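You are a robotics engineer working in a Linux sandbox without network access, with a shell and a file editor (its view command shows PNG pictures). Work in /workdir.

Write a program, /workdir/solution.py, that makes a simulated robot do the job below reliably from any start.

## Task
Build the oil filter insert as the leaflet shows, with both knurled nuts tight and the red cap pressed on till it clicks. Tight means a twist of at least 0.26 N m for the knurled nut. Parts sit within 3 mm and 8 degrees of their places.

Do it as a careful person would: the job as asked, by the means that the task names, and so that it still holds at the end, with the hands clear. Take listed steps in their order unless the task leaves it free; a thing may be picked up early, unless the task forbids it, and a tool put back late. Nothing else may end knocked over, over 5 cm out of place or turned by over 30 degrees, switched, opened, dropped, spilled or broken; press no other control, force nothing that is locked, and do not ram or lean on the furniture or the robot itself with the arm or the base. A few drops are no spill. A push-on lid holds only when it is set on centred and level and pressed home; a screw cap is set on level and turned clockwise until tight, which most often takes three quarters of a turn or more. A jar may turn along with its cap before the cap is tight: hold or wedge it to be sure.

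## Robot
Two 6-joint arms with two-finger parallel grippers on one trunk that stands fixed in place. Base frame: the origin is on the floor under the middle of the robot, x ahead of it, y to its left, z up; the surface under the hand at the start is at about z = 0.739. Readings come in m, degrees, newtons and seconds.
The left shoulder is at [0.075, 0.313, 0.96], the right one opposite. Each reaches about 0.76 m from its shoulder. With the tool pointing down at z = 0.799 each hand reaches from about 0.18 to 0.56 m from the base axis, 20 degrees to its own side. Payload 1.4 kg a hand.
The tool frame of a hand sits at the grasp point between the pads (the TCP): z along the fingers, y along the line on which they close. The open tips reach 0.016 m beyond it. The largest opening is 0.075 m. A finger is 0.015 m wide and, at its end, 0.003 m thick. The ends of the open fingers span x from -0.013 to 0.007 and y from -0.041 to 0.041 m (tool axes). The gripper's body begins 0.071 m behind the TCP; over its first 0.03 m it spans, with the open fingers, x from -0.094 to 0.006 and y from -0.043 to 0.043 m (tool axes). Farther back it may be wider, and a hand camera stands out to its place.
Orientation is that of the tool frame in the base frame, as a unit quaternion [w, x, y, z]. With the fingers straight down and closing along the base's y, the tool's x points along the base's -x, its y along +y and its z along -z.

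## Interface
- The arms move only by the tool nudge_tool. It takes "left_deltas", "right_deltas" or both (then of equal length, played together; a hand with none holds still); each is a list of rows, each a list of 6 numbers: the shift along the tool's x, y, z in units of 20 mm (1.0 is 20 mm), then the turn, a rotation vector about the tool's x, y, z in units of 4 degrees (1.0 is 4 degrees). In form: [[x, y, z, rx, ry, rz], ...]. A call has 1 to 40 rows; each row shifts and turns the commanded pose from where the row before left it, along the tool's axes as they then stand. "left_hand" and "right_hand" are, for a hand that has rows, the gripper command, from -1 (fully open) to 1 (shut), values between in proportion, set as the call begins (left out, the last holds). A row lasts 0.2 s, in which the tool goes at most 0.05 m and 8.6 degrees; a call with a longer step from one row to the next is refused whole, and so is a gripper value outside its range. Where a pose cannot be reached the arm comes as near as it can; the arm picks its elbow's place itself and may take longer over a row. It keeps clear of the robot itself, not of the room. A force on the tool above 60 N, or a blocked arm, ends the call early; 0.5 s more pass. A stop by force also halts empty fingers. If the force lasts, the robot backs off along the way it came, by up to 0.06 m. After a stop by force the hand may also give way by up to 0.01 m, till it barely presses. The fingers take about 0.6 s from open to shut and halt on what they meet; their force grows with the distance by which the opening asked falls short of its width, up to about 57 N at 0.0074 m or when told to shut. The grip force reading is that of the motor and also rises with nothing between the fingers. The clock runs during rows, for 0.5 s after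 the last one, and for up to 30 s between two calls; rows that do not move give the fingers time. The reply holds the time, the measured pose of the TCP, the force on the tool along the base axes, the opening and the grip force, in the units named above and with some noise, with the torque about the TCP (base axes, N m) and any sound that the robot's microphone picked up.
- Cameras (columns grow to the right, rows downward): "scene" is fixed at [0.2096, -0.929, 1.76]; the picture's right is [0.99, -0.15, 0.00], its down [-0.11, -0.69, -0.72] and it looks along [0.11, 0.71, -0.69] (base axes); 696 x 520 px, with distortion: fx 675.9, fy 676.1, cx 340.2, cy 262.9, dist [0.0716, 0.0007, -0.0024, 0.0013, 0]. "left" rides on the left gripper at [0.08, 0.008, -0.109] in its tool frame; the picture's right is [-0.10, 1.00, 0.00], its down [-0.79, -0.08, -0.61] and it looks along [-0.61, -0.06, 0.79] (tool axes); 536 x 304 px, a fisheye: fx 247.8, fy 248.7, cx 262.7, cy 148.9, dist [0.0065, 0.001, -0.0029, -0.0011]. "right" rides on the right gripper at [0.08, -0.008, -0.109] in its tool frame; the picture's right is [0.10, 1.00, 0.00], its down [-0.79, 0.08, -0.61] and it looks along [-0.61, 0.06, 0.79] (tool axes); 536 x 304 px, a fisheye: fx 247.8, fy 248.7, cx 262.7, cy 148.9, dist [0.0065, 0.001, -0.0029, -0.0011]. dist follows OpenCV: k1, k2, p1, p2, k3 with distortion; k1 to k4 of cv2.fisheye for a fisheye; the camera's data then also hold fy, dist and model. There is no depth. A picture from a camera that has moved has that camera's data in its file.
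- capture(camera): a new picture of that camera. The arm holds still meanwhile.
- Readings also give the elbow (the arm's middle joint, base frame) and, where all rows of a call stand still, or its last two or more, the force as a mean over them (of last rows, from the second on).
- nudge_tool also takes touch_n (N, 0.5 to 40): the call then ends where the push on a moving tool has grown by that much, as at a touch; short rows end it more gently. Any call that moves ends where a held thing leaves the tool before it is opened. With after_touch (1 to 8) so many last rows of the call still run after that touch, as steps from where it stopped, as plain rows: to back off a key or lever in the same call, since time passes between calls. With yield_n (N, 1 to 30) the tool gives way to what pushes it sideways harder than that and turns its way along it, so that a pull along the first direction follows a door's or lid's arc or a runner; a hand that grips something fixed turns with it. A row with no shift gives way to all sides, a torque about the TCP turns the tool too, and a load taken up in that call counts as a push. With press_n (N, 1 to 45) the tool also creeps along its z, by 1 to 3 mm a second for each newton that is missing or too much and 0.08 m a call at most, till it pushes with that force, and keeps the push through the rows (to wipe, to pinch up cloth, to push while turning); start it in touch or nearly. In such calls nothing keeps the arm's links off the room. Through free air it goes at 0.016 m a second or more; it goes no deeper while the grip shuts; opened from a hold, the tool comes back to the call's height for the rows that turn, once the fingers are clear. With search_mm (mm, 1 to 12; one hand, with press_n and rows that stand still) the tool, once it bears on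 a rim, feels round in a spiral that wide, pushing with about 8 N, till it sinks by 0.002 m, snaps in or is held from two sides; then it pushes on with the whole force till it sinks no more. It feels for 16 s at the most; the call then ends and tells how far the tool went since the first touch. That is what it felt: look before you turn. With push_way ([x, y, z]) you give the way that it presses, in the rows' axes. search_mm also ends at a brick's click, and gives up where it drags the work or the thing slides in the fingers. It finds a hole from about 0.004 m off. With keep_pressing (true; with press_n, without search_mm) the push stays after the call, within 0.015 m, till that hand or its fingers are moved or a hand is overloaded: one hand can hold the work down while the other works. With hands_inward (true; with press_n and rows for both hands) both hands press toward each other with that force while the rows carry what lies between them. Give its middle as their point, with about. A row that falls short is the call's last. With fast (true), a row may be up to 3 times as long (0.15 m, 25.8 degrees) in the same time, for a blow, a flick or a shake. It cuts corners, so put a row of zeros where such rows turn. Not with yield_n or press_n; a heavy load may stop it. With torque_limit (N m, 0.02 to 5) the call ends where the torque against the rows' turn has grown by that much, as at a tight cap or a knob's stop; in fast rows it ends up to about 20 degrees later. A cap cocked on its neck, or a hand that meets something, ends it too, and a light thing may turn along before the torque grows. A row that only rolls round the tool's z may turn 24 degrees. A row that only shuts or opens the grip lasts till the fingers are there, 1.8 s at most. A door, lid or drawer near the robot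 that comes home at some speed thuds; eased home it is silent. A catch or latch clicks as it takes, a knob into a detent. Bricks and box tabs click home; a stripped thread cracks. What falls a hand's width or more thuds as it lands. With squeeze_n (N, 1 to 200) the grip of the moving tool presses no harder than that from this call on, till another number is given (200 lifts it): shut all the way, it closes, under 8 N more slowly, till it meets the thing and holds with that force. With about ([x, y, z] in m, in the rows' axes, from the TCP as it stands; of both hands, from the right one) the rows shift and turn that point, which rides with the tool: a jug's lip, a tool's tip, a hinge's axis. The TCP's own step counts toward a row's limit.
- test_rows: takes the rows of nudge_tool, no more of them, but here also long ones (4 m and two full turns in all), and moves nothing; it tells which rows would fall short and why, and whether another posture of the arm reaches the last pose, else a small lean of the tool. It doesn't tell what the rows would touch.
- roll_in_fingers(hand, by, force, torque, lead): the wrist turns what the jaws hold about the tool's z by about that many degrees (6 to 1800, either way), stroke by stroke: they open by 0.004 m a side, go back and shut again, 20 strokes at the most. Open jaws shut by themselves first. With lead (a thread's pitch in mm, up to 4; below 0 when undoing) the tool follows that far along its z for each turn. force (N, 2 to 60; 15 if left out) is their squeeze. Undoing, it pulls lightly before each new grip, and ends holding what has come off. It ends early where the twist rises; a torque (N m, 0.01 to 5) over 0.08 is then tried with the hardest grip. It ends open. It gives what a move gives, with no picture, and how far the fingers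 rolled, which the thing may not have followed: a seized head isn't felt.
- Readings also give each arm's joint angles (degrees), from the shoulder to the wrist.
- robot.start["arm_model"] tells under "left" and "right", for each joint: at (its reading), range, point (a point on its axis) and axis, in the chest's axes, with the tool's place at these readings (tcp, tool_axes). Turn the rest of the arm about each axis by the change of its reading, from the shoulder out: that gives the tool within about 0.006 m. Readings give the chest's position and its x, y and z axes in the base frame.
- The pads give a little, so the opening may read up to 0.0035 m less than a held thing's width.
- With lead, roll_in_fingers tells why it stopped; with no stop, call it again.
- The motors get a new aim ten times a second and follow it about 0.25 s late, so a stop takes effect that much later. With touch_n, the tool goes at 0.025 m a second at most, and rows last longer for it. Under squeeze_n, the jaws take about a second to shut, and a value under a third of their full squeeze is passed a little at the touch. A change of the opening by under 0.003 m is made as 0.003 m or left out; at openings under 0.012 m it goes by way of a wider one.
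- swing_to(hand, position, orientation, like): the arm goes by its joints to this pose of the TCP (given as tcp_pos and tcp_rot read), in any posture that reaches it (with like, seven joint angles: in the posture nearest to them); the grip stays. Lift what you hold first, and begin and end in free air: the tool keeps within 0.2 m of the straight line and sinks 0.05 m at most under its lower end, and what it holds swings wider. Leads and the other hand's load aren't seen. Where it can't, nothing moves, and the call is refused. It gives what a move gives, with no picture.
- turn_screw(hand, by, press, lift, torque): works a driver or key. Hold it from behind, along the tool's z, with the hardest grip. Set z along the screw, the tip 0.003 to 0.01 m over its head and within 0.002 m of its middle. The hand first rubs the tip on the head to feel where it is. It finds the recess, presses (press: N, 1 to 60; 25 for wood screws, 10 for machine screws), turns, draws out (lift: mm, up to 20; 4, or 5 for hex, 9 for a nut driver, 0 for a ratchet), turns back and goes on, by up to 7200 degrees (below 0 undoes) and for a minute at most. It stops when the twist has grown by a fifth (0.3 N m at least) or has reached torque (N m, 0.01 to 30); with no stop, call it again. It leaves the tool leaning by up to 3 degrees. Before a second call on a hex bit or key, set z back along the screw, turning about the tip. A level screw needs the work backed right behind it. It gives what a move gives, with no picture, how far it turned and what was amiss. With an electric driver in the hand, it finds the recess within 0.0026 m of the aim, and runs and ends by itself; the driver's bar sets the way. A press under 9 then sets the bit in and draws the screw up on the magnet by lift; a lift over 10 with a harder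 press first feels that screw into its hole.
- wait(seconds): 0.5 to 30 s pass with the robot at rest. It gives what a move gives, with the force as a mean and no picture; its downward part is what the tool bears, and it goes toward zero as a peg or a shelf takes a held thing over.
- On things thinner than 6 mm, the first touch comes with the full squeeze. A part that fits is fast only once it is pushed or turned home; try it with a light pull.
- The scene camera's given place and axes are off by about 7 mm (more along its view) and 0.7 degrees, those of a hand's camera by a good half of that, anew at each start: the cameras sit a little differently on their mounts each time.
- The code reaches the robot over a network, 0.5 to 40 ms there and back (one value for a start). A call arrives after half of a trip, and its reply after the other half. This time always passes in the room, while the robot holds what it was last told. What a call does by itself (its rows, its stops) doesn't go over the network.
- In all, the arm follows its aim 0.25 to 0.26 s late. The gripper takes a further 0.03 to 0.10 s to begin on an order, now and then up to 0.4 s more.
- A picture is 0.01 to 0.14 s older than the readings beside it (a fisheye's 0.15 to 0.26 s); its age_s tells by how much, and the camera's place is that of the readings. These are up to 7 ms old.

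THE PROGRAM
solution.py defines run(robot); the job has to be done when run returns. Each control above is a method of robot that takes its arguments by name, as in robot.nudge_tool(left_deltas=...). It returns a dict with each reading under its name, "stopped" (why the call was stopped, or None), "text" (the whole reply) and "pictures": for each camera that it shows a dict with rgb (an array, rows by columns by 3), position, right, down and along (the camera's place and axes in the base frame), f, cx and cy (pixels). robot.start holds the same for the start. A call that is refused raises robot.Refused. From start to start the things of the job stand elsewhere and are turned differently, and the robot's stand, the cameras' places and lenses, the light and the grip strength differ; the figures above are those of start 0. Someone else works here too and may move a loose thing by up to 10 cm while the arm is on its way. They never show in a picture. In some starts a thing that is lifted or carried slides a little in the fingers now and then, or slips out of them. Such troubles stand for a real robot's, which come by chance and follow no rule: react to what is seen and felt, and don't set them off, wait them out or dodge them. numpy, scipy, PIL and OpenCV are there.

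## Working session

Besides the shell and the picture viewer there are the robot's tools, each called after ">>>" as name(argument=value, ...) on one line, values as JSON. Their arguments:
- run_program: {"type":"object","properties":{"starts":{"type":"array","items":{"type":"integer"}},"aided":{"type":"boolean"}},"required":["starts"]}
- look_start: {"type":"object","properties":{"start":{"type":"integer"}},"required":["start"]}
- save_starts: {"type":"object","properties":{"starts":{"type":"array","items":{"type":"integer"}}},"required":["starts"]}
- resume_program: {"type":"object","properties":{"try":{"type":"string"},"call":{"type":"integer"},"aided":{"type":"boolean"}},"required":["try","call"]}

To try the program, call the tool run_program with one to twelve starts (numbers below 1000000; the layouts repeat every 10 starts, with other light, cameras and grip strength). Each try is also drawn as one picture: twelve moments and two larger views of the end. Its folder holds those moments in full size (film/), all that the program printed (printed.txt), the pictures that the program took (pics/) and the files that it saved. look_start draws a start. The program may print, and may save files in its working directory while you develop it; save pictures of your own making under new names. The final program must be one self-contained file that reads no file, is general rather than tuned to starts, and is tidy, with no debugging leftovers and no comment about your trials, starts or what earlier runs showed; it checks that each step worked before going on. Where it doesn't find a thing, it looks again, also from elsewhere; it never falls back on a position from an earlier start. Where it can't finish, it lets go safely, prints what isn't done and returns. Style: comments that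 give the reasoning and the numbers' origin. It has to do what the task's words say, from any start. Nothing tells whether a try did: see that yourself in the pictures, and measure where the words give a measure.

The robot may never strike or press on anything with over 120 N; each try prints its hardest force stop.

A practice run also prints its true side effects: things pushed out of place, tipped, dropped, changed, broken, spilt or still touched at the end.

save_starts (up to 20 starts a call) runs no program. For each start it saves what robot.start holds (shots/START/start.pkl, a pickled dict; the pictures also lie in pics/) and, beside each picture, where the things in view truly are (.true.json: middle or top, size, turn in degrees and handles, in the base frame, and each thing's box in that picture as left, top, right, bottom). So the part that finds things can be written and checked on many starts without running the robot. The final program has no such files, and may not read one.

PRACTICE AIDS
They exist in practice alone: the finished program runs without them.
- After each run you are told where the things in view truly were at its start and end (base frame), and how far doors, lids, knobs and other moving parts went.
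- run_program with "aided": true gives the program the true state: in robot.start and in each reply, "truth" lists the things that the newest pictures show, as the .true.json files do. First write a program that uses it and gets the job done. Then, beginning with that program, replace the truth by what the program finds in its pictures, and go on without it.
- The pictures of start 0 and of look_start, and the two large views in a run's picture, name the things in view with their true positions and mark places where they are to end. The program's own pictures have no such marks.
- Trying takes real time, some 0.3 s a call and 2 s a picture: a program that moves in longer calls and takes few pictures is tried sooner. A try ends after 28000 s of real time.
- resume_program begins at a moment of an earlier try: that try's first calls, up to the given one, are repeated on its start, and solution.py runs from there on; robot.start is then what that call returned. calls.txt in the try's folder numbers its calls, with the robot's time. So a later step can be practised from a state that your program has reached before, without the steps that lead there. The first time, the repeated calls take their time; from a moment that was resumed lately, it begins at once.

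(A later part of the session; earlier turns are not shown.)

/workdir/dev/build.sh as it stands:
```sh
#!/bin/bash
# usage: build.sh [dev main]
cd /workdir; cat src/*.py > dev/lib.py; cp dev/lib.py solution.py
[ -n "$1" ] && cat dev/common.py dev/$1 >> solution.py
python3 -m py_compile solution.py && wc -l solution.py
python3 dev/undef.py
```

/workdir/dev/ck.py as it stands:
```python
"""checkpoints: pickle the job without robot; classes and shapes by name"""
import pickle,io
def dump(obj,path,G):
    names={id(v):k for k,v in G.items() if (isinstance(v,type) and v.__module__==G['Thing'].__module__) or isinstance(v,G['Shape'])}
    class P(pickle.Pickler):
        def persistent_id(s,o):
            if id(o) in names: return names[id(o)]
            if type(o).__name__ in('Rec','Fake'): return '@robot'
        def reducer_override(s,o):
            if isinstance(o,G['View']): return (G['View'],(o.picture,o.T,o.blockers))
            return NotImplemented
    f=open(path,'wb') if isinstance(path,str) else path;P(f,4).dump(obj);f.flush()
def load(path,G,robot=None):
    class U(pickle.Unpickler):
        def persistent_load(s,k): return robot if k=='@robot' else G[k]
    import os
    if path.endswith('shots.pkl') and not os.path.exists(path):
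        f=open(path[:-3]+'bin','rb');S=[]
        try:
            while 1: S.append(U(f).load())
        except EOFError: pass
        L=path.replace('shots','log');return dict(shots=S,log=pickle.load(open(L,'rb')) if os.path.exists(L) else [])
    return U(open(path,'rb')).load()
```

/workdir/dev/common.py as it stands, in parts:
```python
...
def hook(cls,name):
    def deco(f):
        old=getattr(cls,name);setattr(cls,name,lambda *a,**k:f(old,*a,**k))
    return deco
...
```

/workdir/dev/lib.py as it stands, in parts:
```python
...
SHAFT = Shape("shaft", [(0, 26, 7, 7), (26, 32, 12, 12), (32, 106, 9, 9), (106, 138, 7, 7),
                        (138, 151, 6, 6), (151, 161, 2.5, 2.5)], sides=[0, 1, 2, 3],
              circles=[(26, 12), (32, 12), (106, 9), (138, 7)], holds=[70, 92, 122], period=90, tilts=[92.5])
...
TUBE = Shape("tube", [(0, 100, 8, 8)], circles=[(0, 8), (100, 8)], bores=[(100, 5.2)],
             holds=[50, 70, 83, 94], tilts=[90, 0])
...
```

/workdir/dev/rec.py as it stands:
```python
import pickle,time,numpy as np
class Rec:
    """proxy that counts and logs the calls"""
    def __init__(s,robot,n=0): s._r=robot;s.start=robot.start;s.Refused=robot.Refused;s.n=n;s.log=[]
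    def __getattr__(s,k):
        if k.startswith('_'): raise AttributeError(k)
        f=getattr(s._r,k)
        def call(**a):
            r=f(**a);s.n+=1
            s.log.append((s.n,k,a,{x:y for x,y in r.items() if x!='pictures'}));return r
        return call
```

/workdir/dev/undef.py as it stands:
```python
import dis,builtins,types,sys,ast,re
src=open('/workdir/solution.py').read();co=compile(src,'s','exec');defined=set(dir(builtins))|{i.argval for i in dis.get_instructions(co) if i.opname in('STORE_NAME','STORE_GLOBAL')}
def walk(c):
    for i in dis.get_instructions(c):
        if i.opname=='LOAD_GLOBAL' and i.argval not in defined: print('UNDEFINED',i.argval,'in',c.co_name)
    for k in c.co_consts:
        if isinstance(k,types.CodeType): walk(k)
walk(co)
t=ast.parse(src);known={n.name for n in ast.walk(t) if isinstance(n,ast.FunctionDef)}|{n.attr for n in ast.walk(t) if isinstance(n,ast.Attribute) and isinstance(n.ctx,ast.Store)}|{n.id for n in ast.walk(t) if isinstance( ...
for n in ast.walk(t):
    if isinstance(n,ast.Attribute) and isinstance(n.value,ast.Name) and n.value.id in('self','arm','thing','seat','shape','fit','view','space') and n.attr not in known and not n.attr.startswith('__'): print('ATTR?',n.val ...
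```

```bash
cd /workdir && cat src/h_bench.py
```

```text
# ---------------------------------------------------------------- the bench as the robot knows it

WORK_AREA = ((-0.25, -0.47), (0.29, 0.495))  # the part of the bench that belongs to this job
SEEN = 0.5  # a thing that is there shows 0.65 to 0.9 of its outline, and chance edges up to 0.4
NEAR = [1.2 * MM, 1.2 * MM, 0.5 * MM]  # how far a thing may seem to be off when it is seen anew from near by


def level_shifts(most):
    side = np.arange(-most, most + 1e-6, 0.5 * MM)
    return grid(side, side, [0.0])


class Bench:
    """Both arms, what they have found on the bench, and the ways of looking at it."""
    FIRST_GUESS = np.array([0.53, 0.03, 0.737])  # the middle of the bench's work area, in the robot's frame
    # Until the bench has been looked over, the hands stay short of its back and above all of it:
    # the tallest part in its rack is 0.167 high.
    UNSEEN = np.vstack([post((0, 0), 2.0, 0.2), post((0.6, 0), 0, 0.5, (0.5, 2))])

    def __init__(self, robot):
        self.rng = np.random.default_rng(0)
        self.arms = [Arm(robot, name, self.FIRST_GUESS) for name in ("left", "right")]
        self.fixed = [Thing(BASE, np.eye(4)), Thing(BASE_FOOT, np.eye(4))]
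        self.fixed += [Thing(ROD, upright([*place, DISC_TOP])) for place in ROD_PLACES]
        # A seat on the base or a slot in a rack is filled when it is among the things.
        self.seats = [Thing(shape, upright([*place, foot * MM]), depth * MM, mouth * MM)
                      for shape, places, foot, depth, mouth in STEPS for place in places]
        self.things, self.slots, self.views = list(self.fixed), [], []
        self.fences = self.UNSEEN

    def other(self, arm):
        return self.arms[arm is self.arms[0]]

    def posts(self, arm, without=()):
        stand = arm.model.stand
        # The robot's own platform is 0.24 x 0.84 m and ends 0.067 m under the shoulders.
        platform = post(point(stand, [-0.02, -0.3 * arm.side, 0]), 20 * MM, stand[2, 3] - 0.05,
                        (0.12, 0.42), yaw_of(stand))
        # The shaft stands loose in its bush and leaps if it is brushed, so it is given a wider berth.
        berth = np.array([0, 0, 0, 0, 0, 3, 3]) * MM
        return np.vstack([platform, self.fences] + [t.shape.posts(t.T) + berth * (t.shape is SHAFT)
                                                    for t in self.standing(without)])

    def standing(self, without=()):
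        return [t for t in self.things if t not in without and all(t is not arm.held for arm in self.arms)]

    def space(self, arm, without=()):
        return Space(arm, self.posts(arm, without), self.other(arm))

    def go(self, arm, goal, opening=None):
        """Takes the arm to a posture. The fingers change to opening at whichever end has room."""
        space = self.space(arm)
        early = opening if opening and space.clearance(arm.q, opening) > 10 * MM else None
        corners = space.route(goal, early or arm.width, self.rng)
        if corners is None:
            raise Trouble(f"the {arm.name} arm finds no clear way")
        arm.follow(corners, opening=early)
        if opening != early:
            arm.rest(3, opening=opening)

    def outlooks(self, arm, low, high, count=4000):
        """Postures with the tool between the corners low and high, turned in many ways."""
        place = self.rng.uniform(low, high, (count, 3))
        away = place - arm.model.stand[:3, 3]
        swing, lean, roll = self.rng.uniform([-60, 0, -50], [60, 65, 50], (count, 3)).T * DEG
        R = attitude(np.arctan2(away[:, 1], away[:, 0]) + swing, lean) @ turn(2, roll)
        q, room = arm.model.joints(pose(place, R))
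        return q[room > 4 * DEG]

    def roomy(self, arm, q):
        return q[self.space(arm).clearance(q, OPEN) > 20 * MM]

    def in_sight(self, arm, q, points, border=12):
        """Which points the hand's camera would have in its picture at each posture, and from how far."""
        lens = View(arm.first_picture, np.eye(4), hand_blockers(arm.width, arm.model.mount))
        seen = apply(inv(arm.model.camera(q)), points)
        sight = lens.framed(lens.pixels(seen), border)
        sight[sight] = lens.sees(seen[sight])
        return sight, norm(seen, axis=-1)

    def columns(self, without=()):
        """All that can hide something from a camera."""
        held = [Thing(arm.held.shape, arm.carried) for arm in self.arms if arm.held and arm.held not in without]
        return np.vstack([t.shape.columns(shifted(t.T, -2 * MM * EZ), MM) for t in self.standing(without) + held])

    def sight_base(self, arm, view):
        """Improves the arm's model, and with it the view's pose, where the view shows the base."""
        prior, columns = arm.model.base_belief(arm.q), self.columns()
        doubt = np.sqrt(np.diag(np.linalg.inv(prior)))[:3].max()
        start = coarse_base(view, min(3 * doubt + 6 * MM, 0.18)) if doubt > 2 * MM else np.eye(4)
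        fit = Fit([view], lambda v, T: BASE.outline(v, T, carry_columns(T, columns)), np.eye(4), prior, start,
                  (7, 5, 3, 2, 1.5, 1.5) if doubt > 2 * MM else (3, 2, 1.5, 1.5))
        if fit.count < 60 or fit.support < 0.6:
            return False
        arm.model.add_base(arm.q, view.T, fit)
        view.T = arm.model.camera(arm.q)
        return True

    def sight_fingers(self, arm, views):
        """The fingers in the hand's own pictures tell how its camera sits."""
        own = [View(view.picture, arm.model.mount) for view in views]
        outline = lambda view, T: carried(T, finger_outline(arm.width))
        side = np.arange(-12, 13) * MM
        start, _ = best_pose(own[:3], outline, np.eye(4), pose(grid(side, side, side[::2])))
        fit = Fit(own, outline, np.eye(4), belief(6 * MM, 0.6 * DEG), start)
        if fit.support < 0.5:
            raise Trouble(f"the {arm.name} camera does not show the fingers")
        arm.model.add_fingers(arm.model.mount, fit)

    def calibrate(self, arm, wanted=9):
        """Looks at the base from the postures that tell the most about the arm."""
        views = []
        for _ in range(3 * wanted):
            # Until the base has been seen, its place is in doubt by a hand's width.
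            rim = ring(80 * MM, 8, DISC_TOP) * (1 if views else [1.6, 2, 1])
            q = self.outlooks(arm, [-0.3, -0.35, 0.23], [0.06, 0.35, 0.36], 20000)
            eye = arm.model.camera(q)[:, :3, 3] - DISC_TOP * EZ
            q = q[(norm(eye, axis=1) < 0.43) & (eye[:, 2] > 0.58 * norm(eye, axis=1))]
            q = self.roomy(arm, q[np.argsort(-self.in_sight(arm, q, rim)[0].sum(1))[:80]])
            q = q[:50 if views else 1]
            gain = [arm.model.news(posture) - stride(posture, arm.q) for posture in q]
            self.go(arm, q[np.argmax(gain)])
            view = arm.look()
            if self.sight_base(arm, view):
                views.append((arm.q, view))
            if len(views) == wanted:
                break
        else:
            raise Trouble(f"the {arm.name} camera does not find the base")
        self.sight_fingers(arm, [view for _, view in views])
        for q, view in views:
            view.T = arm.model.camera(q)
            self.views.append(view)

    def survey(self, arm, spots, times=2, most=8):
        """Takes pictures until each of the spots has been seen that many times from near by."""
        seen = np.zeros(len(spots))
        for view in self.views:
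            seen += view.sees(spots, self.columns()) & (norm(spots - view.eye, axis=1) < 0.45)
        low, high = spots[:, 1].min() - 0.1, spots[:, 1].max() + 0.1
        q = self.roomy(arm, self.outlooks(arm, [-0.32, low, 0.23], [0.08, high, 0.34]))
        sight, far = self.in_sight(arm, q, spots)
        sight &= (far < 0.45) & (arm.model.camera(q)[:, 2:3, 3] - spots[:, 2] > 0.55 * far)
        eyes = arm.model.camera(q)[:, :3, 3]
        for _ in range(most):
            gain = sight @ np.maximum(times - seen, 0) ** 2
            if gain.max() < 0.02 * len(spots):
                break
            best = np.argmax(gain * (1 - 0.3 * stride(q, arm.q)))
            self.go(arm, q[best])
            view = arm.look()
            self.sight_base(arm, view)
            self.views.append(view)
            seen += sight[best] & view.sees(spots, self.columns())
            sight[norm(eyes - eyes[best], axis=1) < 60 * MM] = False

    def locate(self, thing, views, shifts, spread):
        """Fits a thing that is where it was noted, or at one of the shifts, give or take spread."""
        shape, columns = thing.shape, self.columns([thing])
        outline = lambda view, T: shape.outline(view, T, columns)
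        views = sorted(views, key=lambda view: -len(outline(view, thing.T)) / norm(view.eye - thing.middle) ** 2)[:4]
        start, _ = best_pose(views, outline, thing.T, shifted(thing.T, shifts))
        swing = 5 * DEG if shape.period or abs(thing.T[2, 2]) < 0.9 else 1e-4
        return Fit(views, outline, start, belief(spread, [2e-3, 2e-3, swing]), windows=(3, 2, 1.5, 1.5))

    def lacking(self, shape):
        return KIT[shape] - sum(thing.shape is shape for thing in self.things)

    def find(self, shape, zone=WORK_AREA):
        """Adds to the things those lacking of this shape that stand upright in the zone."""
        columns = self.columns()
        face = shape.edges[abs(shape.edges[:, 2] - shape.face) < MM]
        yaws = np.arange(0, shape.period + 1e-6, 2 * MM / norm(face[:, :2], axis=1).max())
        on_bench = belief([3 * MM, 3 * MM, 0.3 * MM], [1e-4, 1e-4, 3 * DEG if shape.period else 1e-4])
        chart, fits = Chart(self.views, *zone, shape.face, columns), []
        spots, hue = shape.paint or (face[:, :3], np.zeros(3))
        score = lambda T: chart.edges_met(carried(T, face)) + chart.painted(apply(T, spots), hue)
        for T in chart.peaks(score, yaws, KIT[shape] + 5, max(shape.radius / 2, 8 * MM)):
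            near = [view for view in self.views if norm(view.eye - T[:3, 3]) < 0.5]
            fit = Fit(near, lambda v, T: shape.outline(v, T, columns), T, on_bench, windows=(3, 2, 1.5))
            if fit.support > SEEN and shape.tint(near, fit.T, columns) > 0.45:
                fits.append(fit)
        for fit in sorted(fits, key=lambda fit: -fit.support):
            if self.lacking(shape) > 0 and self.elbow_room(Thing(shape, fit.T)) > -6 * MM:
                note('found ' + shape.name[:4], np.r_[fit.T[:3, 3], 0, 0, 0], int(fit.support * 100))
                self.things.append(Thing(shape, fit.T))

    def guesses(self, shape, views, low, high):
        posts = np.vstack([t.shape.posts(t.T) for t in self.standing()])
        search = Search(views, low, high, posts, self.fences, self.columns())
        return [Thing(shape, T) for T in search.poses(shape, self.rng)]

    def seek(self, shape):
        """Examines the three spots where a fallen part most likely is; tells if it was found."""
        tried = []
        for guess in self.guesses(shape, self.views, *WORK_AREA):
            if len(tried) < 3 and all(norm(guess.middle - middle) > 30 * MM for middle in tried):
                if self.examine(guess):
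                    return True
                tried.append(guess.middle)
        return False

    def examine(self, guess):
        """Looks closely for a part about where it is guessed to be, and adds it to the things if it is there."""
        self.things = self.standing([guess]) + [guess]
        views, reach = self.close_views(guess), guess.shape.height / 4 + 15 * MM
        self.things.remove(guess)
        guesses = self.guesses(guess.shape, views, guess.middle[:2] - reach, guess.middle[:2] + reach)
        support, thing = max((self.weigh(guess, views) for guess in guesses[:30]), key=lambda weighed: weighed[0])
        note('sought ' + thing.shape.name[:4], np.r_[thing.middle, 0, 0, 0], round(lean_of(thing.T) / DEG), int(support * 100))
        if support > SEEN:
            self.things.append(thing)
        return support > SEEN

    def close_views(self, thing, count=3):
        """Pictures of a thing from near by and from several sides."""
        arm, columns = self.arms[int(thing.middle[1] < 0)], self.columns([thing])
        self.stand_aside(self.other(arm))
        marks = apply(thing.T, np.outer([0, 0.5, 1], thing.shape.height * EZ))
        low = [*thing.middle[:2] - [0.22, 0.15], marks[:, 2].max() + 0.07]
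        q = self.outlooks(arm, low, np.add(low, [0.3, 0.3, 0.12]), 20000)
        sight, far = self.in_sight(arm, q, marks, 30)
        eyes, views = arm.model.camera(q)[:, :3, 3], []
        free = [~pierces(0 * eyes + mark, eyes - mark, columns).any(1) for mark in marks]
        merit = (sight & np.transpose(free)).sum(1) - 10 * far.mean(1)
        best = np.argsort(-merit)[:600]
        q, eyes, merit = q[best], eyes[best], merit[best] - 10 * (self.space(arm).clearance(q[best], OPEN) < 20 * MM)
        for _ in range(count):
            self.go(arm, q[merit.argmax()])
            views.append(arm.look())
            self.sight_base(arm, views[-1])
            merit = merit - 1.5 * np.exp(-(norm(eyes - views[-1].eye, axis=1) / 0.1) ** 2)
        return views

    def weigh(self, thing, views):
        """How much of a guessed thing's outline the views show, and the thing as fitted to them."""
        shape, columns = thing.shape, self.columns()
        outline = lambda view, T: shape.outline(view, T, columns)
        spins = thing.T @ pose(R=turn(2, np.arange(0, shape.period + 1e-6, DEG)))
        start, _ = best_pose(views, outline, thing.T, spins)
        prior = belief(2 * MM, [2 * DEG, 2 * DEG, 2 * DEG if shape.period else 1e-4], start[:3, :3])
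        T = Fit(views, outline, start, prior, windows=(4, 3, 2)).T
        # Each view is a pixel or so off in its own way.
        fits = [Fit([view], outline, T, 16 * prior, windows=(2, 1.5)) for view in views]
        return np.average([fit.support for fit in fits], weights=[fit.count + 1 for fit in fits]), Thing(shape, T)

    def elbow_room(self, thing):
        """The least gap between a thing and all others."""
        posts = np.vstack([self.fences] + [t.shape.posts(t.T) for t in self.standing([thing])])
        balls = thing.shape.balls
        return post_gaps(apply(thing.T[None], balls[:, :3]), balls[:, 3], posts).min()

    def check_seats(self, step):
        """Notes which seats are filled, up to those of the step's shape. What is under a part that
        is there cannot have left; a part that sits too high counts as a loose one."""
        self.things = self.fixed + [seat for seat in self.seats if seat in self.things or seat.shape is step]
        there = []
        for seat in self.things[:len(self.fixed) - 1:-1]:
            if any(norm((other.place - seat.place)[:2]) < other.shape.radius for other in there):
                there.append(seat)
                continue
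            fit = self.locate(seat, self.views, np.outer(np.arange(-10 * MM, seat.depth + 3 * MM, MM), EZ), MM)
            note('seat ' + seat.shape.name[:4], offset(fit.T, seat.T), int(fit.support * 100))
            high = fit.T[2, 3] - seat.place[2]
            if fit.support > SEEN and seat.shape is CAP:
                self.raise_top(high)
            if fit.support > SEEN and fit.T[2, 3] - seat.place[2] < 4 * MM:
                there.append(seat)
                continue
            self.things.remove(seat)
            if fit.support > SEEN:
                self.things.append(Thing(seat.shape, fit.T, seat.depth - high))

    def raise_top(self, rise):
        """The seats of gear and cap ride on the shaft, which may leap and stick in the plate."""
        for seat in self.seats[-2:]:
            seat.T = shifted(seat.T, rise * EZ)

    def sight_square(self, view):
        """Sees how the loose shaft is turned, and whether it sticks 9 mm high, for the gear's seat."""
        plate, gear = (next(seat for seat in self.seats if seat.shape is shape) for shape in (PLATE, GEAR))
        hub = point(self.locate(plate, [view], level_shifts(3 * MM), NEAR).T, PLATE.height * EZ)
        held = self.columns(self.standing())

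        def outline(view, T):
            edges, pin = carried(T, SQUARE), np.r_[point(T, 15 * MM * EZ), EZ, 9.5 * MM, 2.5 * MM]
            facing = ((view.eye - edges[:, :3]) * edges[:, 6:9]).sum(1) > 0
            return edges[facing & view.sees(edges[:, :3], np.vstack([held, pin]))]

        prior = belief([0.4 * MM, 0.4 * MM, 0.2 * MM], [1e-4, 1e-4, 3 * DEG])
        fit = max((Fit([view], outline, upright(hub + rise * MM * EZ, yaw_of(gear.T) + yaw * DEG), prior, windows=(2, 1.5))
                   for rise, yaw in grid([0.5, 9.5], np.arange(-42, 43, 6))), key=lambda fit: fit.support)
        note('square', offset(fit.T, gear.T), round(offset(fit.T, gear.T)[5] / DEG), int(fit.support * 100))
        self.raise_top(fit.T[2, 3] - gear.place[2])
        gear.T = fit.T

    def check_slots(self):
        self.slots = [Thing(shape, rack.T @ pose(np.array(place) * MM), depth * MM)
                      for rack in self.things for shape, place, depth in STOWAGE.get(rack.shape, ())]
        likely = [slot for slot in self.slots if self.lacking(slot.shape) > 0]
        self.things += likely
        for slot in likely:
            fit = self.locate(slot, self.views, level_shifts(2 * MM), MM)
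            note('slot ' + slot.shape.name[:4], offset(fit.T, slot.T), int(fit.support * 100))
            if fit.support < SEEN:
                self.things.remove(slot)

    def find_leaflet(self):
        """The white leaflet is about 0.42 x 0.3 m and leans back; a flight of steps covers it."""
        foot, columns = line_edge(-0.21 * EY, 0.21 * EY, -EX), self.columns()
        chart = Chart(self.views, (0.04, -0.45), (0.3, 0.45), 0, columns)
        T = chart.peaks(lambda T: chart.edges_met(carried(T, foot)), np.arange(-25, 25, 0.4) * DEG, 1, 0.05)[0]
        shift, lean = grid(np.arange(150, 280) * MM, np.arange(15, 45, 0.5) * DEG).T
        sides = []
        for out in (EY, -EY):
            edge = line_edge(0 * EZ, 0.12 * EZ, out, -1)
            outline = lambda view, T: carried(T, edge)[view.sees(apply(T, edge[:, :3]), columns)]
            sides.append(best_pose(self.views, outline, T @ pose(0.21 * out, turn(1, 30 * DEG)),
                                   T @ pose(np.outer(shift, out), turn(1, lean)))[0])
        sheet, half = np.mean(sides, 0), norm(offset(*sides)[:3]) / 2
        note('leaflet', offset(T, T), *lean_of(np.array(sides)) / DEG, half * 2e3)
        steps = [post(point(sheet, z * EZ) + 0.2 * T[:3, 0], 0, (z + 0.035) * sheet[2, 2], (0.2, half), yaw_of(T))
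                 for z in np.arange(10) * 0.035]
        # Left and right of the work area lie the things of other jobs, the taller ones toward the back.
        (_, right), (_, left) = WORK_AREA
        self.fences = np.vstack(steps + [post((x, y), 0, top, (0.25, 0.3))
                                         for y in (right - 0.28, left + 0.31) for x, top in ((0, 0.04), (0.31, 0.15))])

    def take_stock(self, step):
        """Notes anew all that the views show: on the base, in the racks and loose on the bench."""
        self.check_seats(step)
        if step is None:
            self.find_leaflet()
        self.find(RACK)
        self.find(HOLDER)
        self.check_slots()
        for shape in (PLATE, GEAR, BUSH, NUT, CAP):
            if self.lacking(shape) > 0:
                self.find(shape)

    def look_around(self, step=None):
        """Looks over the whole work area, and again from elsewhere while something is lacking."""
        for times in (2, 4):
            for arm in self.arms:
                self.stand_aside(self.other(arm))
                self.survey(arm, grid(np.arange(-0.24, 0.17, 0.04), np.arange(0, 0.5, 0.04) * arm.side, [0.015]), times)
            self.take_stock(step)
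            for shape in WEIGHTS:
                while self.lacking(shape) > 0 and self.seek(shape):
                    print(f"Found a stray {shape.name}.")
            if max(map(self.lacking, KIT)) <= 0:
                break
        self.views = []

    def stand_aside(self, arm):
        place = arm.model.stand[:3, 3] * [1, 1, 0] + [0.27, 0.17 * arm.side, 0.3]
        goal = arm.model.joints(pose(place, attitude(30 * DEG * arm.side, 25 * DEG)))[0]
        if abs(goal - arm.q).max() > 3 * DEG:
            self.go(arm, goal)

    def get_ready(self):
        for arm in self.arms:
            place = arm.tool[:3, 3]
            arm.glide(pose([*place[:2], max(place[2], 0.26)], attitude(0, 12 * DEG)), 20 * MM, opening=OPEN)
        for arm in self.arms:
            self.stand_aside(arm)
        for arm in self.arms:
            self.calibrate(arm)
            if arm is self.arms[0]:
                other = self.other(arm)
                other.model.given_stand = pose(point(arm.model.stand, other.foot - arm.foot))
                other.model.solve()
            self.stand_aside(arm)
```

```bash
cd /workdir && cat src/j_job.py src/k_job.py
```

```text
# ---------------------------------------------------------------- moving parts

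class Handling(Bench):
    """Takes a part from where it is and sets it in a place."""

    def plan(self, things, seat, gaps=(WIDE, NARROW)):
        """The first move of the best way to get one of the things into the seat: thing, arm, grasp
        index and place. Where no grasp suits both ends, it is set down and taken anew in between."""
        def rate(thing, gap=gaps[0]):
            return [rate_grasps(Space(arm, self.posts(arm, [thing])), thing, gap) for arm in self.arms]

        def best_move(taking):
            moves = [(np.inf,)]
            for place, (onward, leaving) in goals.items():
                for arm, *costs in zip(self.arms, taking, leaving):
                    cost, index = best_grasp(seat.shape, *costs)
                    moves.append((cost + onward, arm, index, place))
            return min(moves, key=lambda move: move[0])

        starts, goals, stops = {thing: rate(thing) for thing in things}, {seat: (0, rate(seat, gaps[1]))}, None
        for _ in range(4):
            thing = min(starts, key=lambda thing: best_move(starts[thing])[0])
            cost, *move = best_move(starts[thing])
            if cost < np.inf:
                return thing, *move
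            stops = stops or {stop: rate(stop) for stop in self.stopovers(thing)}
            goals = {stop: (best_move(costs)[0], costs) for stop, costs in stops.items()}
        if PINCH in gaps:
            raise Trouble(f"no hand can bring a {seat.shape.name} to its place")
        return self.plan(things, seat, (PINCH, PINCH))

    def roomy_spots(self):
        """The spot with the most room in each third of the bench's near half."""
        spots = grid(np.arange(-0.18, 0.02, 0.01), np.arange(-0.39, 0.39, 0.01), [0.0]).reshape(-1, 3, 26, 3)
        posts = np.vstack([t.shape.posts(t.T) for t in self.standing()])
        return [third[post_gaps(third, np.array([60 * MM]), posts).min(1).argmax(), 0]
                for third in spots.swapaxes(0, 1).reshape(3, -1, 1, 3)]

    def stopovers(self, thing):
        """Free places for a thing: empty slots, and every steady way of resting on the roomy spots."""
        shape = thing.shape
        # So near the bench the hand tips by 85 degrees at most; from 102 a part falls onto its side by itself.
        rests = shape.rests + [shape.resting(102 * DEG)] * bool(thing.T[2, 2] < -0.9)
        places = [Thing(shape, upright(spot, yaw) @ rest) for spot in self.roomy_spots() for rest in rests
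                  for yaw in np.arange(0, 360, 45 if abs(rest[2, 2]) < 0.9 or shape.period else 360) * DEG]
        return ([slot for slot in self.slots if slot.shape is shape and slot not in self.things]
                + [place for place in places if place.middle[2] < 30 * MM and self.elbow_room(place) > 12 * MM])

    def confirm(self, arm, thing, reach):
        """Where a new picture shows the thing, which has to be within reach of where it was noted."""
        fit = self.locate(thing, [arm.look()], level_shifts(reach), NEAR)
        note('seen', offset(fit.T, thing.T), int(fit.support * 100))
        if fit.support < SEEN:
            raise Trouble(f"the {thing.shape.name} is not where it should be")
        return fit.T

    def grasp(self, arm, thing, index):
        """Shuts the fingers on a thing where it is."""
        shape = thing.shape
        grasp, width = grasp_poses(shape)[index], shape.width_at(shape.holds[index[0]])
        self.stand_aside(self.other(arm))
        room = self.space(arm, [thing]).gaps(arm.model.joints(thing.T @ grasp[None])[0], width)[0, :-3].min()
        self.go_near(arm, thing.T @ grasp, width + 2 * np.clip(room, PINCH, WIDE))
        thing.T = self.confirm(arm, thing, 8 * MM)
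        arm.approach(thing.T @ grasp, (14, 5))
        note('at', offset(arm.tool, thing.T @ grasp))
        if norm(offset(arm.tool, thing.T @ grasp)[:3]) > 4.5 * MM:
            raise Trouble(f"something keeps the hand from the {shape.name}")
        arm.rest(6, opening=0)
        if abs(arm.width + 1.2 * MM - width) > 3 * MM:  # the pads give by about 1.2 mm
            raise Trouble(f"the fingers missed the {shape.name}")
        arm.held, arm.grip = thing, inv(arm.tool) @ thing.T
        arm.grip[1, 3] -= point(arm.grip, grasp[2, 3] * EZ)[1]  # the fingers centre what they hold

    def go_near(self, arm, T, opening):
        self.go(arm, arm.model.joints(way_out(self.space(arm), T, opening))[0], opening)

    def lift(self, arm, place, step):
        """Raises the held thing straight up till a picture shows that it is free of the place."""
        level = place.place[2] + place.depth + FREE
        for _ in range(4):
            arm.glide(shifted(arm.target, max(level + 3 * MM - arm.carried[2, 3], 0) * EZ), step)
            self.check_grip(arm)
            if arm.carried[2, 3] > level - 3 * MM:
                return
        raise Trouble(f"the {arm.held.shape.name} does not come free")

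    def check_grip(self, arm):
        """Sees how the held thing sits in the fingers. It may have slid, and swung between the pads."""
        view = arm.look()
        based = self.sight_base(arm, view)
        shape, columns = arm.held.shape, self.columns([arm.held])
        pivot = pose(inv(arm.grip)[:3, 3])
        outline = lambda view, T: shape.outline(view, T @ inv(pivot), columns)
        prior = belief([MM, 0.7 * MM, MM], np.array([0.7, 1.2, 0.7]) * DEG, arm.tool[:3, :3])
        expected = arm.carried @ pivot
        fit = Fit([view], outline, expected, prior)
        for swings in ([0], np.arange(-15, 16, 1.5)):
            slide, swing = grid(np.arange(-min(shape.height / 2, 65 * MM), 12 * MM, 0.7 * MM), swings).T
            poses = pose(expected[:3, 3] + np.outer(slide, expected[:3, 2]),
                         arm.tool[:3, :3] @ turn(1, swing * DEG) @ arm.grip[:3, :3])
            other = Fit([view], outline, best_pose([view], outline, expected, poses)[0], prior)
            fit = other if other.support > fit.support + 0.05 else fit
        before = arm.grip
        note('grip', offset(inv(arm.tool) @ fit.T @ inv(pivot), before), int(fit.support * 100), 'B' * based)
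        if fit.support < SEEN:
            raise Trouble(f"the {shape.name} does not sit right in the fingers")
        arm.grip = inv(arm.tool) @ fit.T @ inv(pivot)

    def put(self, arm, place):
        """Sets the held thing in its place. Where it does not enter, it is tried on a spiral out to 4 mm."""
        for k in range(10):
            goal = self.line_up(arm, place, turn(2, 2.4 * k)[:, 0] * np.sqrt(k) * 1.3 * MM)
            try:
                seated = self.lower(arm, goal, place)
            except Trouble:
                if arm.held:
                    self.lift(arm, place, BRISK)
                raise
            if seated:
                self.settle(arm, goal)
                self.things.remove(arm.held)
                self.things.append(place)
                place.T, arm.held = pose(place.place, goal[:3, :3]), place
                return
            self.lift(arm, place, BRISK)
        raise Trouble(f"the {place.shape.name} does not go in")

    def line_up(self, arm, place, shift):
        """Brings the held thing over its place, and anew if pictures from there call for another pose."""
        for _ in range(3):
            goal, noted = self.bring(arm, shifted(place.T, shift), place.depth), place.T
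            planned = goal @ inv(arm.grip)
            self.check_grip(arm)
            if place.shape is GEAR and place in self.seats:
                self.sight_square(arm.look())
            goal = moved(goal, offset(place.T, noted))
            change = offset(goal @ inv(arm.grip), planned)
            if norm(change[:3]) < 3 * MM and norm(change[3:]) < 2.5 * DEG:
                break
        return goal

    def bring(self, arm, T, depth):
        """Carries the held thing to above T, or a like pose that suits the hand better; returns that."""
        shape = arm.held.shape
        goals = T @ pose(R=turn(2, np.arange(0, 2 * np.pi - 1e-6, shape.period or 5 * DEG)))
        tools = goals @ inv(arm.grip)
        space = Space(arm, self.posts(arm), loaded=False)
        cost = rate_poses(space, tools, depth + FREE, arm.width + 2 * NARROW, 3 * MM)
        if cost.min() == np.inf:
            raise Trouble(f"the {shape.name} is held so that it cannot be set in")
        # It arrives as high as the arm reaches, in case it has slid on the way.
        q, room = arm.model.joints(shifted(tools[cost.argmin()], np.outer(depth + FREE + np.arange(0, 25, 4) * MM, EZ)))
        self.go(arm, q[room >= min(room[0], 2 * DEG)][-1])
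        return goals[cost.argmin()]

    def lower(self, arm, goal, place):
        """Lets the held thing down to goal, and tells if it got there. A short first stride shows
        whether it enters. All strides are brisk, since the loose shaft leaps if it is scraped for long."""
        above = lambda height: shifted(goal, height * EZ) @ inv(arm.grip)
        level = lambda: arm.carried[2, 3] - goal[2, 3]
        arm.approach(above(place.mouth + 3 * MM), ((place.depth - place.mouth) / MM + 6, 4, 2), EZ)
        note('hover', offset(arm.carried, goal))
        weight, aimed = arm.load, place.mouth - 9 * MM
        while True:
            expected = max(min(level() - 6 * MM, place.mouth - 4 * MM), 3 * MM)
            arm.glide(above(aimed if aimed > 4 * MM else -2 * MM), BRISK)
            if level() > expected:
                # A light push helps it over a chamfer or past friction, but not past a flat rim.
                note('caught', offset(arm.carried, goal))
                arm.glide(above(level() - 2 * MM), BRISK)
                arm.bear(weight - 3, 2)
                arm.load = weight
            if not 3 * MM < level() <= expected:
                break
            aimed = level() - 2 * BRISK
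        if 4 * MM < level() < place.mouth - 4 * MM:
            self.check_grip(arm)  # it may have slid down ahead of the fingers
        note('end', offset(arm.carried, goal))
        return level() < 6 * MM  # no seat has a ledge that low

    def settle(self, arm, goal):
        """Hands the weight over to the seat, or the soft wrist would spring up, and sets the thing
        straight: a tall one that is let go a degree off plumb rocks and may jump out."""
        arm.bear(0, 2)
        aim = pose(arm.carried[:3, 3] - MM * EZ, goal[:3, :3])
        arm.glide(aim @ inv(arm.grip), BRISK)
        for _ in range(5):
            askew = np.cross(arm.carried[:3, 2], goal[:3, 2])
            say(' askew %.2f' % (norm(askew) / DEG), end='')
            if norm(askew) * arm.held.shape.height < 0.6 * MM:
                break
            aim = moved(aim, np.r_[0, 0, 0, 0.7 * askew])
            arm.glide(aim @ inv(arm.grip))

    def let_go(self, arm):
        """Lets the held thing go, and sees that it stays in its place, or how it comes to lie on the bench."""
        thing, arm.held = arm.held, None
        self.withdraw(arm)
        if thing.depth:
            self.confirm(arm, thing, 2 * MM)
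        elif not self.examine(thing):
            raise Trouble(f"the {thing.shape.name} has rolled off")

    def withdraw(self, arm):
        """Opens the fingers, if they are shut, and takes the hand a little way off."""
        if arm.load:
            arm.bear(0, 3)
        if arm.opening == 0:
            arm.rest(4, opening=min(arm.width + 2 * NARROW + 2 * MM, OPEN))
        arm.glide(way_out(self.space(arm), arm.tool, arm.opening))

    def set_aside(self, arm):
        """Lets the held thing down on a roomy spot just as it hangs. It has to be looked for anew."""
        stand = arm.model.stand[:3, 3]
        spot = min(self.roomy_spots(), key=lambda spot: abs(spot[1] - stand[1]))
        T = pose(spot, attitude(np.arctan2(spot[1] - stand[1], spot[0] - stand[0]), 20 * DEG))
        centres, radii = arm.balls(arm.model.joints(T)[0], arm.width)
        T = shifted(T, -(centres[:, 2] - radii).min() * EZ)
        self.go(arm, arm.model.joints(shifted(T, 30 * MM * EZ))[0])
        arm.glide(T, 4 * MM)
        self.things.remove(arm.held)
        arm.held = None
        self.withdraw(arm)

    def free_hands(self):
        """Puts back what a hand holds, and takes both hands off the work."""
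        for arm in self.arms:
            if arm.held:
                with contextlib.suppress(Trouble):
                    if arm.held not in self.seats:
                        self.put(arm, arm.held)
                    self.let_go(arm)
            if arm.held:
                self.set_aside(arm)
            elif self.space(arm).clearance(arm.q, arm.width) < 8 * MM:
                self.withdraw(arm)


# ---------------------------------------------------------------- the job

class Job(Handling):
    ATTEMPTS = 8  # at one seat, before giving up
    # A free nut reads 0.05 N m, and readings scatter by 0.1: FIRM is safely past the 0.26 asked
    # for. Pads that creep before that have to show ENOUGH, which is less than they gave in motion.
    FIRM, ENOUGH = 0.44, 0.29

    def __init__(self, robot):
        super().__init__(robot)
        self.fast = []  # nuts that are tight, and the cap once it has clicked

    def to_do(self):
        return [seat for seat in self.seats
                if seat not in self.things or seat.shape in (NUT, CAP) and seat not in self.fast]

    def build(self):
        self.get_ready()
        self.look_around()
        attempts, in_doubt = collections.Counter(), False
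        while self.to_do() or in_doubt:
            seat = (self.to_do() or self.seats[-1:])[0]
            # The plate covers all that went before, so that is looked over first.
            in_doubt |= seat.shape is PLATE and not attempts[seat]
            attempts[seat] += 1
            if attempts[seat] > 2 * self.ATTEMPTS:
                raise Trouble(f"too many attempts at the {seat.shape.name}")
            try:
                if in_doubt:
                    self.free_hands()
                    self.look_around(seat.shape)
                    in_doubt = False
                else:
                    self.work_on(seat)
            except Trouble as trouble:
                print(f"Looking again, since {trouble}.")
                say(' TROUBLE', self.arms[0].robot.n, trouble)
                in_doubt = True

    def work_on(self, seat):
        if seat.shape is NUT and seat in self.things:
            self.tighten(seat)
            self.fast.append(seat)
            return
        if seat in self.things:
            _, arm, index, _ = self.plan([seat], seat)
            self.grasp(arm, seat, index)
        else:
            arm = self.fetch(seat)
        if seat.shape is CAP and arm.held is seat:
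            self.click_on(arm)
            self.fast.append(seat)
        else:
            self.let_go(arm)

    def fetch(self, seat):
        """Sets a part in the seat, or down on its way there; returns the arm, which still holds it."""
        loose = [thing for thing in self.things if thing.shape is seat.shape and thing not in self.seats]
        if not loose:
            raise Trouble(f"no loose {seat.shape.name} is to be seen")
        in_the_way = [thing for thing in loose if norm(thing.middle[:2]) < BASE.radius]
        thing, arm, index, place = self.plan(in_the_way or loose, seat)
        say(arm.robot.n, seat.shape.name[:5], arm.name[0], '%.0f/%.0f' % (LEANS[index[1]] / DEG, seat.shape.holds[index[0]] * 1e3), '' if place is seat else 'STOPOVER', end='')
        self.fast = [other for other in self.fast if other is not seat]
        self.grasp(arm, thing, index)
        arm.bear(WEIGHTS[thing.shape])
        self.lift(arm, thing, 4 * MM)
        for listener in self.arms:
            listener.heard = ""
        self.put(arm, place)
        return arm

    def strokes(self, nut):
        """The arm that turns the nut best, its grasp, and the headings at which a stroke starts and ends."""
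        order, options = np.argsort(-wrap(SPINS)), []
        for arm in self.arms:
            cost = rate_grasps(Space(arm, self.posts(arm)), nut, NARROW + MM)[0]
            for lean, grasp, row in zip(LEANS, grasp_poses(NUT)[0, :, 0], cost):
                for fits, run in itertools.groupby(order, lambda k: row[k] < 0.7):
                    run = wrap(SPINS[list(run)])
                    half = min(np.ptp(run) / 2, 66 * DEG)
                    if fits and half > 10 * DEG:
                        options.append((half - 0.6 * abs(lean), arm, grasp, run.mean() + half, run.mean() - half))
        if not options:
            raise Trouble("no hand can turn the nut")
        return max(options, key=lambda option: option[0])[1:]

    def tighten(self, seat):
        """Runs a nut down by its six turns, stroke by stroke: the leaning hand swings round the rod."""
        nut = Thing(NUT, upright([*seat.place[:2], PLATE_TOP + MM]))
        arm, grasp, first, last = self.strokes(nut)
        at = lambda heading: upright(nut.place, heading) @ grasp
        arc = lambda a, b, step: at(np.linspace(a, b, int(abs(a - b) / step) + 2)[1:])
        heading = lambda T: yaw_of(T @ inv(grasp))
        opening = 2 * (NUT.radius + NARROW + MM)
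        self.stand_aside(self.other(arm))
        self.go_near(arm, at(first), opening)
        arm.approach(at(first), (14, 5))
        say(arm.robot.n, 'stroke', arm.name, round(180 - lean_of(grasp) / DEG), round(first / DEG), round(last / DEG), end='')
        turns, peaks = 0, []  # peaks are the twists reached since the nut last ran freely
        # Joint friction alone can pass 0.2 N m, so before the last turn it takes more to count.
        while turns < 9 and len(peaks) < 8 and sum(peak > self.FIRM for peak in peaks) < 1 + (turns < 5.5):
            arm.rest(4, opening=0)
            if abs(arm.width - 2 * NUT.radius) > 4 * MM:
                raise Trouble("the fingers missed the nut")
            step, limit = (3 * DEG, 0.2) if turns > 5.5 or peaks else (6 * DEG, 0.4)
            stopped = arm.trace(arc(first, last, step), torque_limit=limit)
            reached = heading(arm.tool)
            turns += max(first - reached, 10 * DEG) / (2 * np.pi)
            peaks = peaks if first - reached < 45 * DEG else []
            # The faster the turn, the more twist creeping pads pass on.
            onward = np.arange(reached, last, -(2 + len(peaks) / 2) * DEG)[1:9]
            if stopped and len(onward):
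                say('\n  turns %.2f' % turns, arm.robot.n, end='')
                peaks = [peak for peak in peaks + [self.twist(arm, at(onward))] if peak > 0.2]
            arm.rest(3, opening=opening)
            arm.trace(arc(heading(arm.target), first, 6 * DEG))
            arm.droop = (arm.droop + arm.meant - arm.q) / 2
        self.withdraw(arm)
        if max(peaks, default=0) < self.ENOUGH:
            raise Trouble("the nut does not get tight")
        seat.T = upright([*seat.place[:2], PLATE_TOP])

    def twist(self, arm, poses):
        """Turns on through the poses till the twist is firm; returns the most that two readings in a row gave."""
        readings, most = [0], 0
        for T in poses:
            arm.trace([T])
            readings.append(arm.reply[arm.name + "_ft_torque"][2])
            say(' %.2f' % readings[-1], NUTYAW(arm), end='')
            most = max(most, np.mean(readings[-2:]))
            if most > self.FIRM or readings[-1] > 0.6 or (len(readings) > 4 and most < 0.15):
                break
        arm.glide(arm.tool)
        return most

    def click_on(self, arm):
        """Presses the held cap on, harder each time till it clicks, and lets it go. The fingers keep
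        it level. The same push frees a shaft that sticks in the plate."""
        cap, give = arm.held, 2 * MM  # of pads and links, under the 6 N that keep the cap down in between
        arm.bear(-6, 2)
        for force in (22, 36, 48, 48):  # a push fit takes up to 38 N, and the links' give costs a tenth
            arm.push(force)
            self.raise_top(arm.carried[2, 3] + give - cap.place[2])
            note(str(force), offset(arm.carried, pose(CAP_LEVEL * EZ)), arm.heard)
            arm.glide(shifted(cap.T, -give * EZ) @ inv(arm.grip))
            if any("snap" in listener.heard for listener in self.arms) and cap.place[2] < CAP_LEVEL + 4 * MM and force > PRESS:
                self.raise_top(CAP_LEVEL - cap.place[2])
                return self.let_go(arm)
        raise Trouble("the cap did not click")


def run(robot):
    job = Job(robot)
    try:
        job.build()
    except Trouble as trouble:
        print(f"Giving up: {trouble}.")
    try:
        job.free_hands()
        for arm in job.arms:
            job.stand_aside(arm)
    except Trouble as trouble:
        print(f"The hands are not clear: {trouble}.")
    left = [seat.shape.name + (" (set on, but not fast)" if seat in job.things else "") for seat in job.to_do()]
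    print("Not done: " + ", ".join(left) + "." if left else "The oil filter insert is built.")
```

```bash
cd /workdir && cat dev/common.py; cat dev/ed.py; ls dev runs | head -150 | tr '\n' ' '; df -h . | tail -1
```

```text
import sys,pickle,time,copy,traceback; sys.path.insert(0,'/workdir/dev')
import ck
from rec import Rec
np.set_printoptions(precision=1,suppress=True,linewidth=200)
SC=np.r_[[1e3]*3,[1/DEG]*3]
LOG=open('log.txt','w');SHOTS=open('shots.bin','wb');PRESS=0;JOB=[None]
def say(*a,end='\n'): print(*a,end=end,file=LOG,flush=True)
def note(tag,d,*more): say(' '+tag,','.join('%.1f'%x for x in (d*SC)[:3]),*more,end='')
def NUTYAW(arm): return ''
def hook(cls,name):
    def deco(f):
        old=getattr(cls,name);setattr(cls,name,lambda *a,**k:f(old,*a,**k))
    return deco
def checkpoint(b,name='ck'): ck.dump(b.__dict__,'%s%d.pkl'%(name,b.arms[0].robot.n),globals())
@hook(Arm,'look')
def _(old,a):
    v=old(a);b=JOB[0]
    ck.dump(dict(n=a.robot.n,arm=a.name,view=v,T0=v.T,tool=a.tool,width=a.width,things=[(t.shape,next((x.carried for x in b.arms if x.held is t),t.T)) for t in b.things],k=b.things.index(a.held) if a.held else None,truth=a.robot.log[-1][3].get('truth')),SHOTS,globals());return v
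@hook(Job,'work_on')
def _(old,b,seat): checkpoint(b);old(b,seat);say()
@hook(Job,'take_stock')
def _(old,b,step):
    checkpoint(b,'st');say(b.arms[0].robot.n,'stock',len(b.views),end='');old(b,step);say(' lacking',[s.name for s in KIT if b.lacking(s)])
@hook(Job,'free_hands')
def _(old,b): checkpoint(b,'tr');old(b)
@hook(Job,'__init__')
def _(old,b,robot):
    JOB[0]=b
    if robot.n:
        b.__dict__=ck.load(RESUME,globals(),robot);skip=['get_ready']+['look_around']*('/st' not in RESUME)
        for a in b.arms: a.read(robot.start)
        for k in skip:
            def once(*a,k=k,old=getattr(Job,k)):
                setattr(Job,k,old)
                if k=='look_around' and '/tr' in RESUME: b.free_hands();b.look_around((b.to_do() or b.seats[-1:])[0].shape)
            setattr(Job,k,once)
    else: old(b,robot)
RESUME='/workdir/runs/'+open('/workdir/tmp/resume.txt').read().strip()+'.pkl'
real_run=run
def run(robot):
    robot=Rec(robot,int(RESUME.split('/')[-1][2:-4]) if robot.start.get('clock',9)>1 else 0)
    try: real_run(robot)
    except KeyboardInterrupt: pass
    finally: pickle.dump(robot.log,open('log.pkl','wb'))
def sub(f,a,b,n=1):
    f='/workdir/'+f;s=open(f).read();assert s.count(a)>=1,(f,a);assert n!=1 or s.count(a)==1,(f,a);open(f,'w').write(s.replace(a,b))
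def between(f,a,b,new):
    f='/workdir/'+f;s=open(f).read();i=s.index(a);j=s.index(b,i) if b else len(s);open(f,'w').write(s[:i]+new+s[j:])
dev: __pycache__ build.sh bundle.py ck.py common.py devbot.py ed.py errfit.py ev.py fake.py fing.py fit1.py fit2.py fit3.py kin.py lib.py logs.py main_a.py main_b.py main_c.py main_close.py main_d.py main_e.py main_f.py main_g.py main_h.py main_survey.py mont.py plot.py rec.py show.py stray.py stray2.py sv.py t1.py t10.py t11.py t12.py t13.py t14.py t15.py t16.py t17.py t18.py t19.py t2.py t20.py t21.py t22.py t23.py t24.py t25.py t26.py t27.py t28.py t29.py t3.py t30.py t31.py t32.py t33.py t34.py t35.py t36.py t37.py t38.py t39.py t4.py t40.py t41.py t42.py t43.py t44.py t45.py t46.py t47.py t48.py t49.py t5.py t50.py t51.py t52.py t53.py t54.py t55.sh t56.py t57.py t58.py t59.py t6.py t60.py t61.py t62.py t63.py t64.py t65.py t66.py t67.py t68.py t69.py t7.py t70.py t71.py t72.py t73.py t74.py t75.py t76.py t77.py t8.py t9.py undef.py  runs: 002_start1 003_start0 004_start0 005_start0 005_start1 005_start3 006_start0 007_start0 008_start0 009_start0 009_start1 009_start2 009_start3 009_start4 009_start5 009_start6 009_start7 009_start8 009_start9 010_start0 011_start4 012_start4 013_start4 014_start4 015_start4 016_start4 017_start0 017_start1 017_start2 017_start3 017_start4 017_start5 017_start6 017_start7 017_start8 /dev/vda        252G   12G   70G  14% /
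```

```bash
cd /workdir && echo 049_start46/tr122 > tmp/resume.txt && cat > dev/main_a.py <<'E'
PRESS=0
@hook(Job,'work_on')
def _(old,b,seat):
    if seat.shape is SHAFT: raise KeyboardInterrupt
    old(b,seat)
E
dev/build.sh main_a.py; ls runs/049_start46 | tr '\n' ' '; cat dev/ck.py dev/rec.py
```

```text
2161 solution.py
ATTR? fit any 1662
calls.txt ck109.pkl ck221.pkl ck321.pkl ck421.pkl ck521.pkl ck621.pkl ck721.pkl ck821.pkl film film.png log.pkl log.txt pics printed.txt shots.bin solution.py st109.pkl st171.pkl st221.pkl st271.pkl st321.pkl st371.pkl st421.pkl st471.pkl st521.pkl st571.pkl st621.pkl st671.pkl st721.pkl st771.pkl st821.pkl st871.pkl st921.pkl tr122.pkl tr221.pkl tr321.pkl tr421.pkl tr521.pkl tr621.pkl tr721.pkl tr821.pkl tr921.pkl """checkpoints: pickle the job without robot; classes and shapes by name"""
import pickle,io
def dump(obj,path,G):
    names={id(v):k for k,v in G.items() if (isinstance(v,type) and v.__module__==G['Thing'].__module__) or isinstance(v,G['Shape'])}
    class P(pickle.Pickler):
        def persistent_id(s,o):
            if id(o) in names: return names[id(o)]
            if type(o).__name__ in('Rec','Fake'): return '@robot'
        def reducer_override(s,o):
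            if isinstance(o,G['View']): return (G['View'],(o.picture,o.T,o.blockers))
            return NotImplemented
    f=open(path,'wb') if isinstance(path,str) else path;P(f,4).dump(obj);f.flush()
def load(path,G,robot=None):
    class U(pickle.Unpickler):
        def persistent_load(s,k): return robot if k=='@robot' else G[k]
    import os
    if path.endswith('shots.pkl') and not os.path.exists(path):
        f=open(path[:-3]+'bin','rb');S=[]
        try:
            while 1: S.append(U(f).load())
        except EOFError: pass
        L=path.replace('shots','log');return dict(shots=S,log=pickle.load(open(L,'rb')) if os.path.exists(L) else [])
    return U(open(path,'rb')).load()
import pickle,time,numpy as np
class Rec:
    """proxy that counts and logs the calls"""
    def __init__(s,robot,n=0): s._r=robot;s.start=robot.start;s.Refused=robot.Refused;s.n=n;s.log=[]
    def __getattr__(s,k):
        if k.startswith('_'): raise AttributeError(k)
        f=getattr(s._r,k)
        def call(**a):
            r=f(**a);s.n+=1
            s.log.append((s.n,k,a,{x:y for x,y in r.items() if x!='pictures'}));return r
        return call
```

>>> resume_program(try="049_start46", call=122, aided=true)

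```text
start 46: the program ran to its end; ended at 473 s after 86 calls; force stops 0; side effects: none; picture: runs/050_start46/film.png
truly, at the start (base frame, m): filter candle middle [0.467, 0.229, 0.809], turned -103.0 degrees; filter candle middle [0.521, 0.216, 0.809], turned -103.0 degrees; filter candle middle [0.454, 0.174, 0.809], turned -103.0 degrees; filter candle middle [0.509, 0.162, 0.809], turned -103.0 degrees; filter candle middle [0.424, -0.158, 0.809], turned -87.0 degrees; filter candle middle [0.48, -0.155, 0.809], turned -87.0 degrees; filter candle middle [0.427, -0.214, 0.809], turned -87.0 degrees; filter candle middle [0.482, -0.211, 0.809], turned -87.0 degrees; distance tube middle [0.567, 0.418, 0.82], turned -94.0 degrees; distance tube middle [0.559, 0.302, 0.82], turned -94.0 degrees; bronze bush middle [0.383, 0.063, 0.752], turned -48.0 degrees; drive shaft middle [0.563, 0.36, 0.824], turned -94.0 degrees; top plate middle [0.616, -0.35, 0.748], turned 3.0 degrees; gear wheel middle [0.385, -0.041, 0.744], turned -11.0 degrees; retaining cap middle [0.467, 0.347, 0.745], turned -15.0 degrees; knurled nut middle [0.456, 0.099, 0.745], turned 171.0 degrees
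truly, at the end (base frame, m): filter candle middle [0.467, 0.229, 0.809], turned -103.0 degrees; filter candle middle [0.454, 0.174, 0.809], turned -103.0 degrees; filter candle middle [0.509, 0.162, 0.809], turned -103.0 degrees; filter candle middle [0.424, -0.158, 0.809], turned -87.0 degrees; filter candle middle [0.48, -0.155, 0.809], turned -87.0 degrees; filter candle middle [0.427, -0.214, 0.809], turned -87.0 degrees; filter candle middle [0.482, -0.211, 0.809], turned -87.0 degrees; distance tube middle [0.567, 0.418, 0.82], turned -94.0 degrees; distance tube middle [0.559, 0.302, 0.82], turned -94.0 degrees; bronze bush middle [0.571, -0.013, 0.775], turned 52.0 degrees; drive shaft middle [0.563, 0.36, 0.824], turned -94.0 degrees; top plate middle [0.616, -0.35, 0.748], turned 3.0 degrees; gear wheel middle [0.385, -0.041, 0.744], turned -11.0 degrees; knurled nut middle [0.456, 0.099, 0.745], turned 171.0 degrees; knurled nut middle [0.561, -0.176, 0.745], turned -88.0 degrees; candle holder middle [0.488, 0.195, 0.749], turned -103.0 degrees
Found a stray bush.
```

```bash
cd /workdir; cat runs/050_start46/log.txt; echo 049_start41/tr612 > tmp/resume.txt && cat > dev/main_a.py <<'E'
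PRESS=0
@hook(Job,'work_on')
def _(old,b,seat):
    if seat.shape is TUBE: raise KeyboardInterrupt
    old(b,seat)
E
dev/build.sh main_a.py
```

```text
171 stock 16 seat bush 1.3,0.7,-7.9 35 found cand -89.5,205.4,-0.1 79 found cand -111.4,-176.3,-0.2 76 found shaf -20.7,372.7,0.2 83 slot cand -0.5,-0.0,0.6 84 slot cand -0.7,0.1,0.6 85 slot cand -0.5,0.1,0.4 85 slot cand -0.5,0.2,0.5 84 slot cand -0.4,-0.1,0.8 85 slot cand -0.4,0.1,0.5 87 slot cand -0.4,-0.1,0.4 85 slot cand -0.5,0.1,0.4 85 slot shaf 0.6,0.2,-1.0 70 slot tube 0.5,0.6,-0.2 85 slot tube 0.5,-0.0,-0.2 85 found top  57.0,-335.9,-0.1 93 found gear -184.9,-34.4,0.1 90 found nut -4.0,-163.6,-0.2 84 found nut -118.6,107.6,-0.2 84 found cap -115.9,356.6,0.1 70 lacking ['bush']
 sought bush -153.2,17.5,17.7 90 71181 bush l 60/23  seen 0.4,-0.3,0.0 78 at -0.7,-0.1,-0.5 grip -0.0,-0.1,0.4 84 B grip 0.6,0.1,-0.9 79 B hover -0.4,0.3,20.8 end 1.2,-0.3,-0.0 askew 0.18 seen 1.6,-0.6,-0.8 67
2161 solution.py
ATTR? fit any 1662
```

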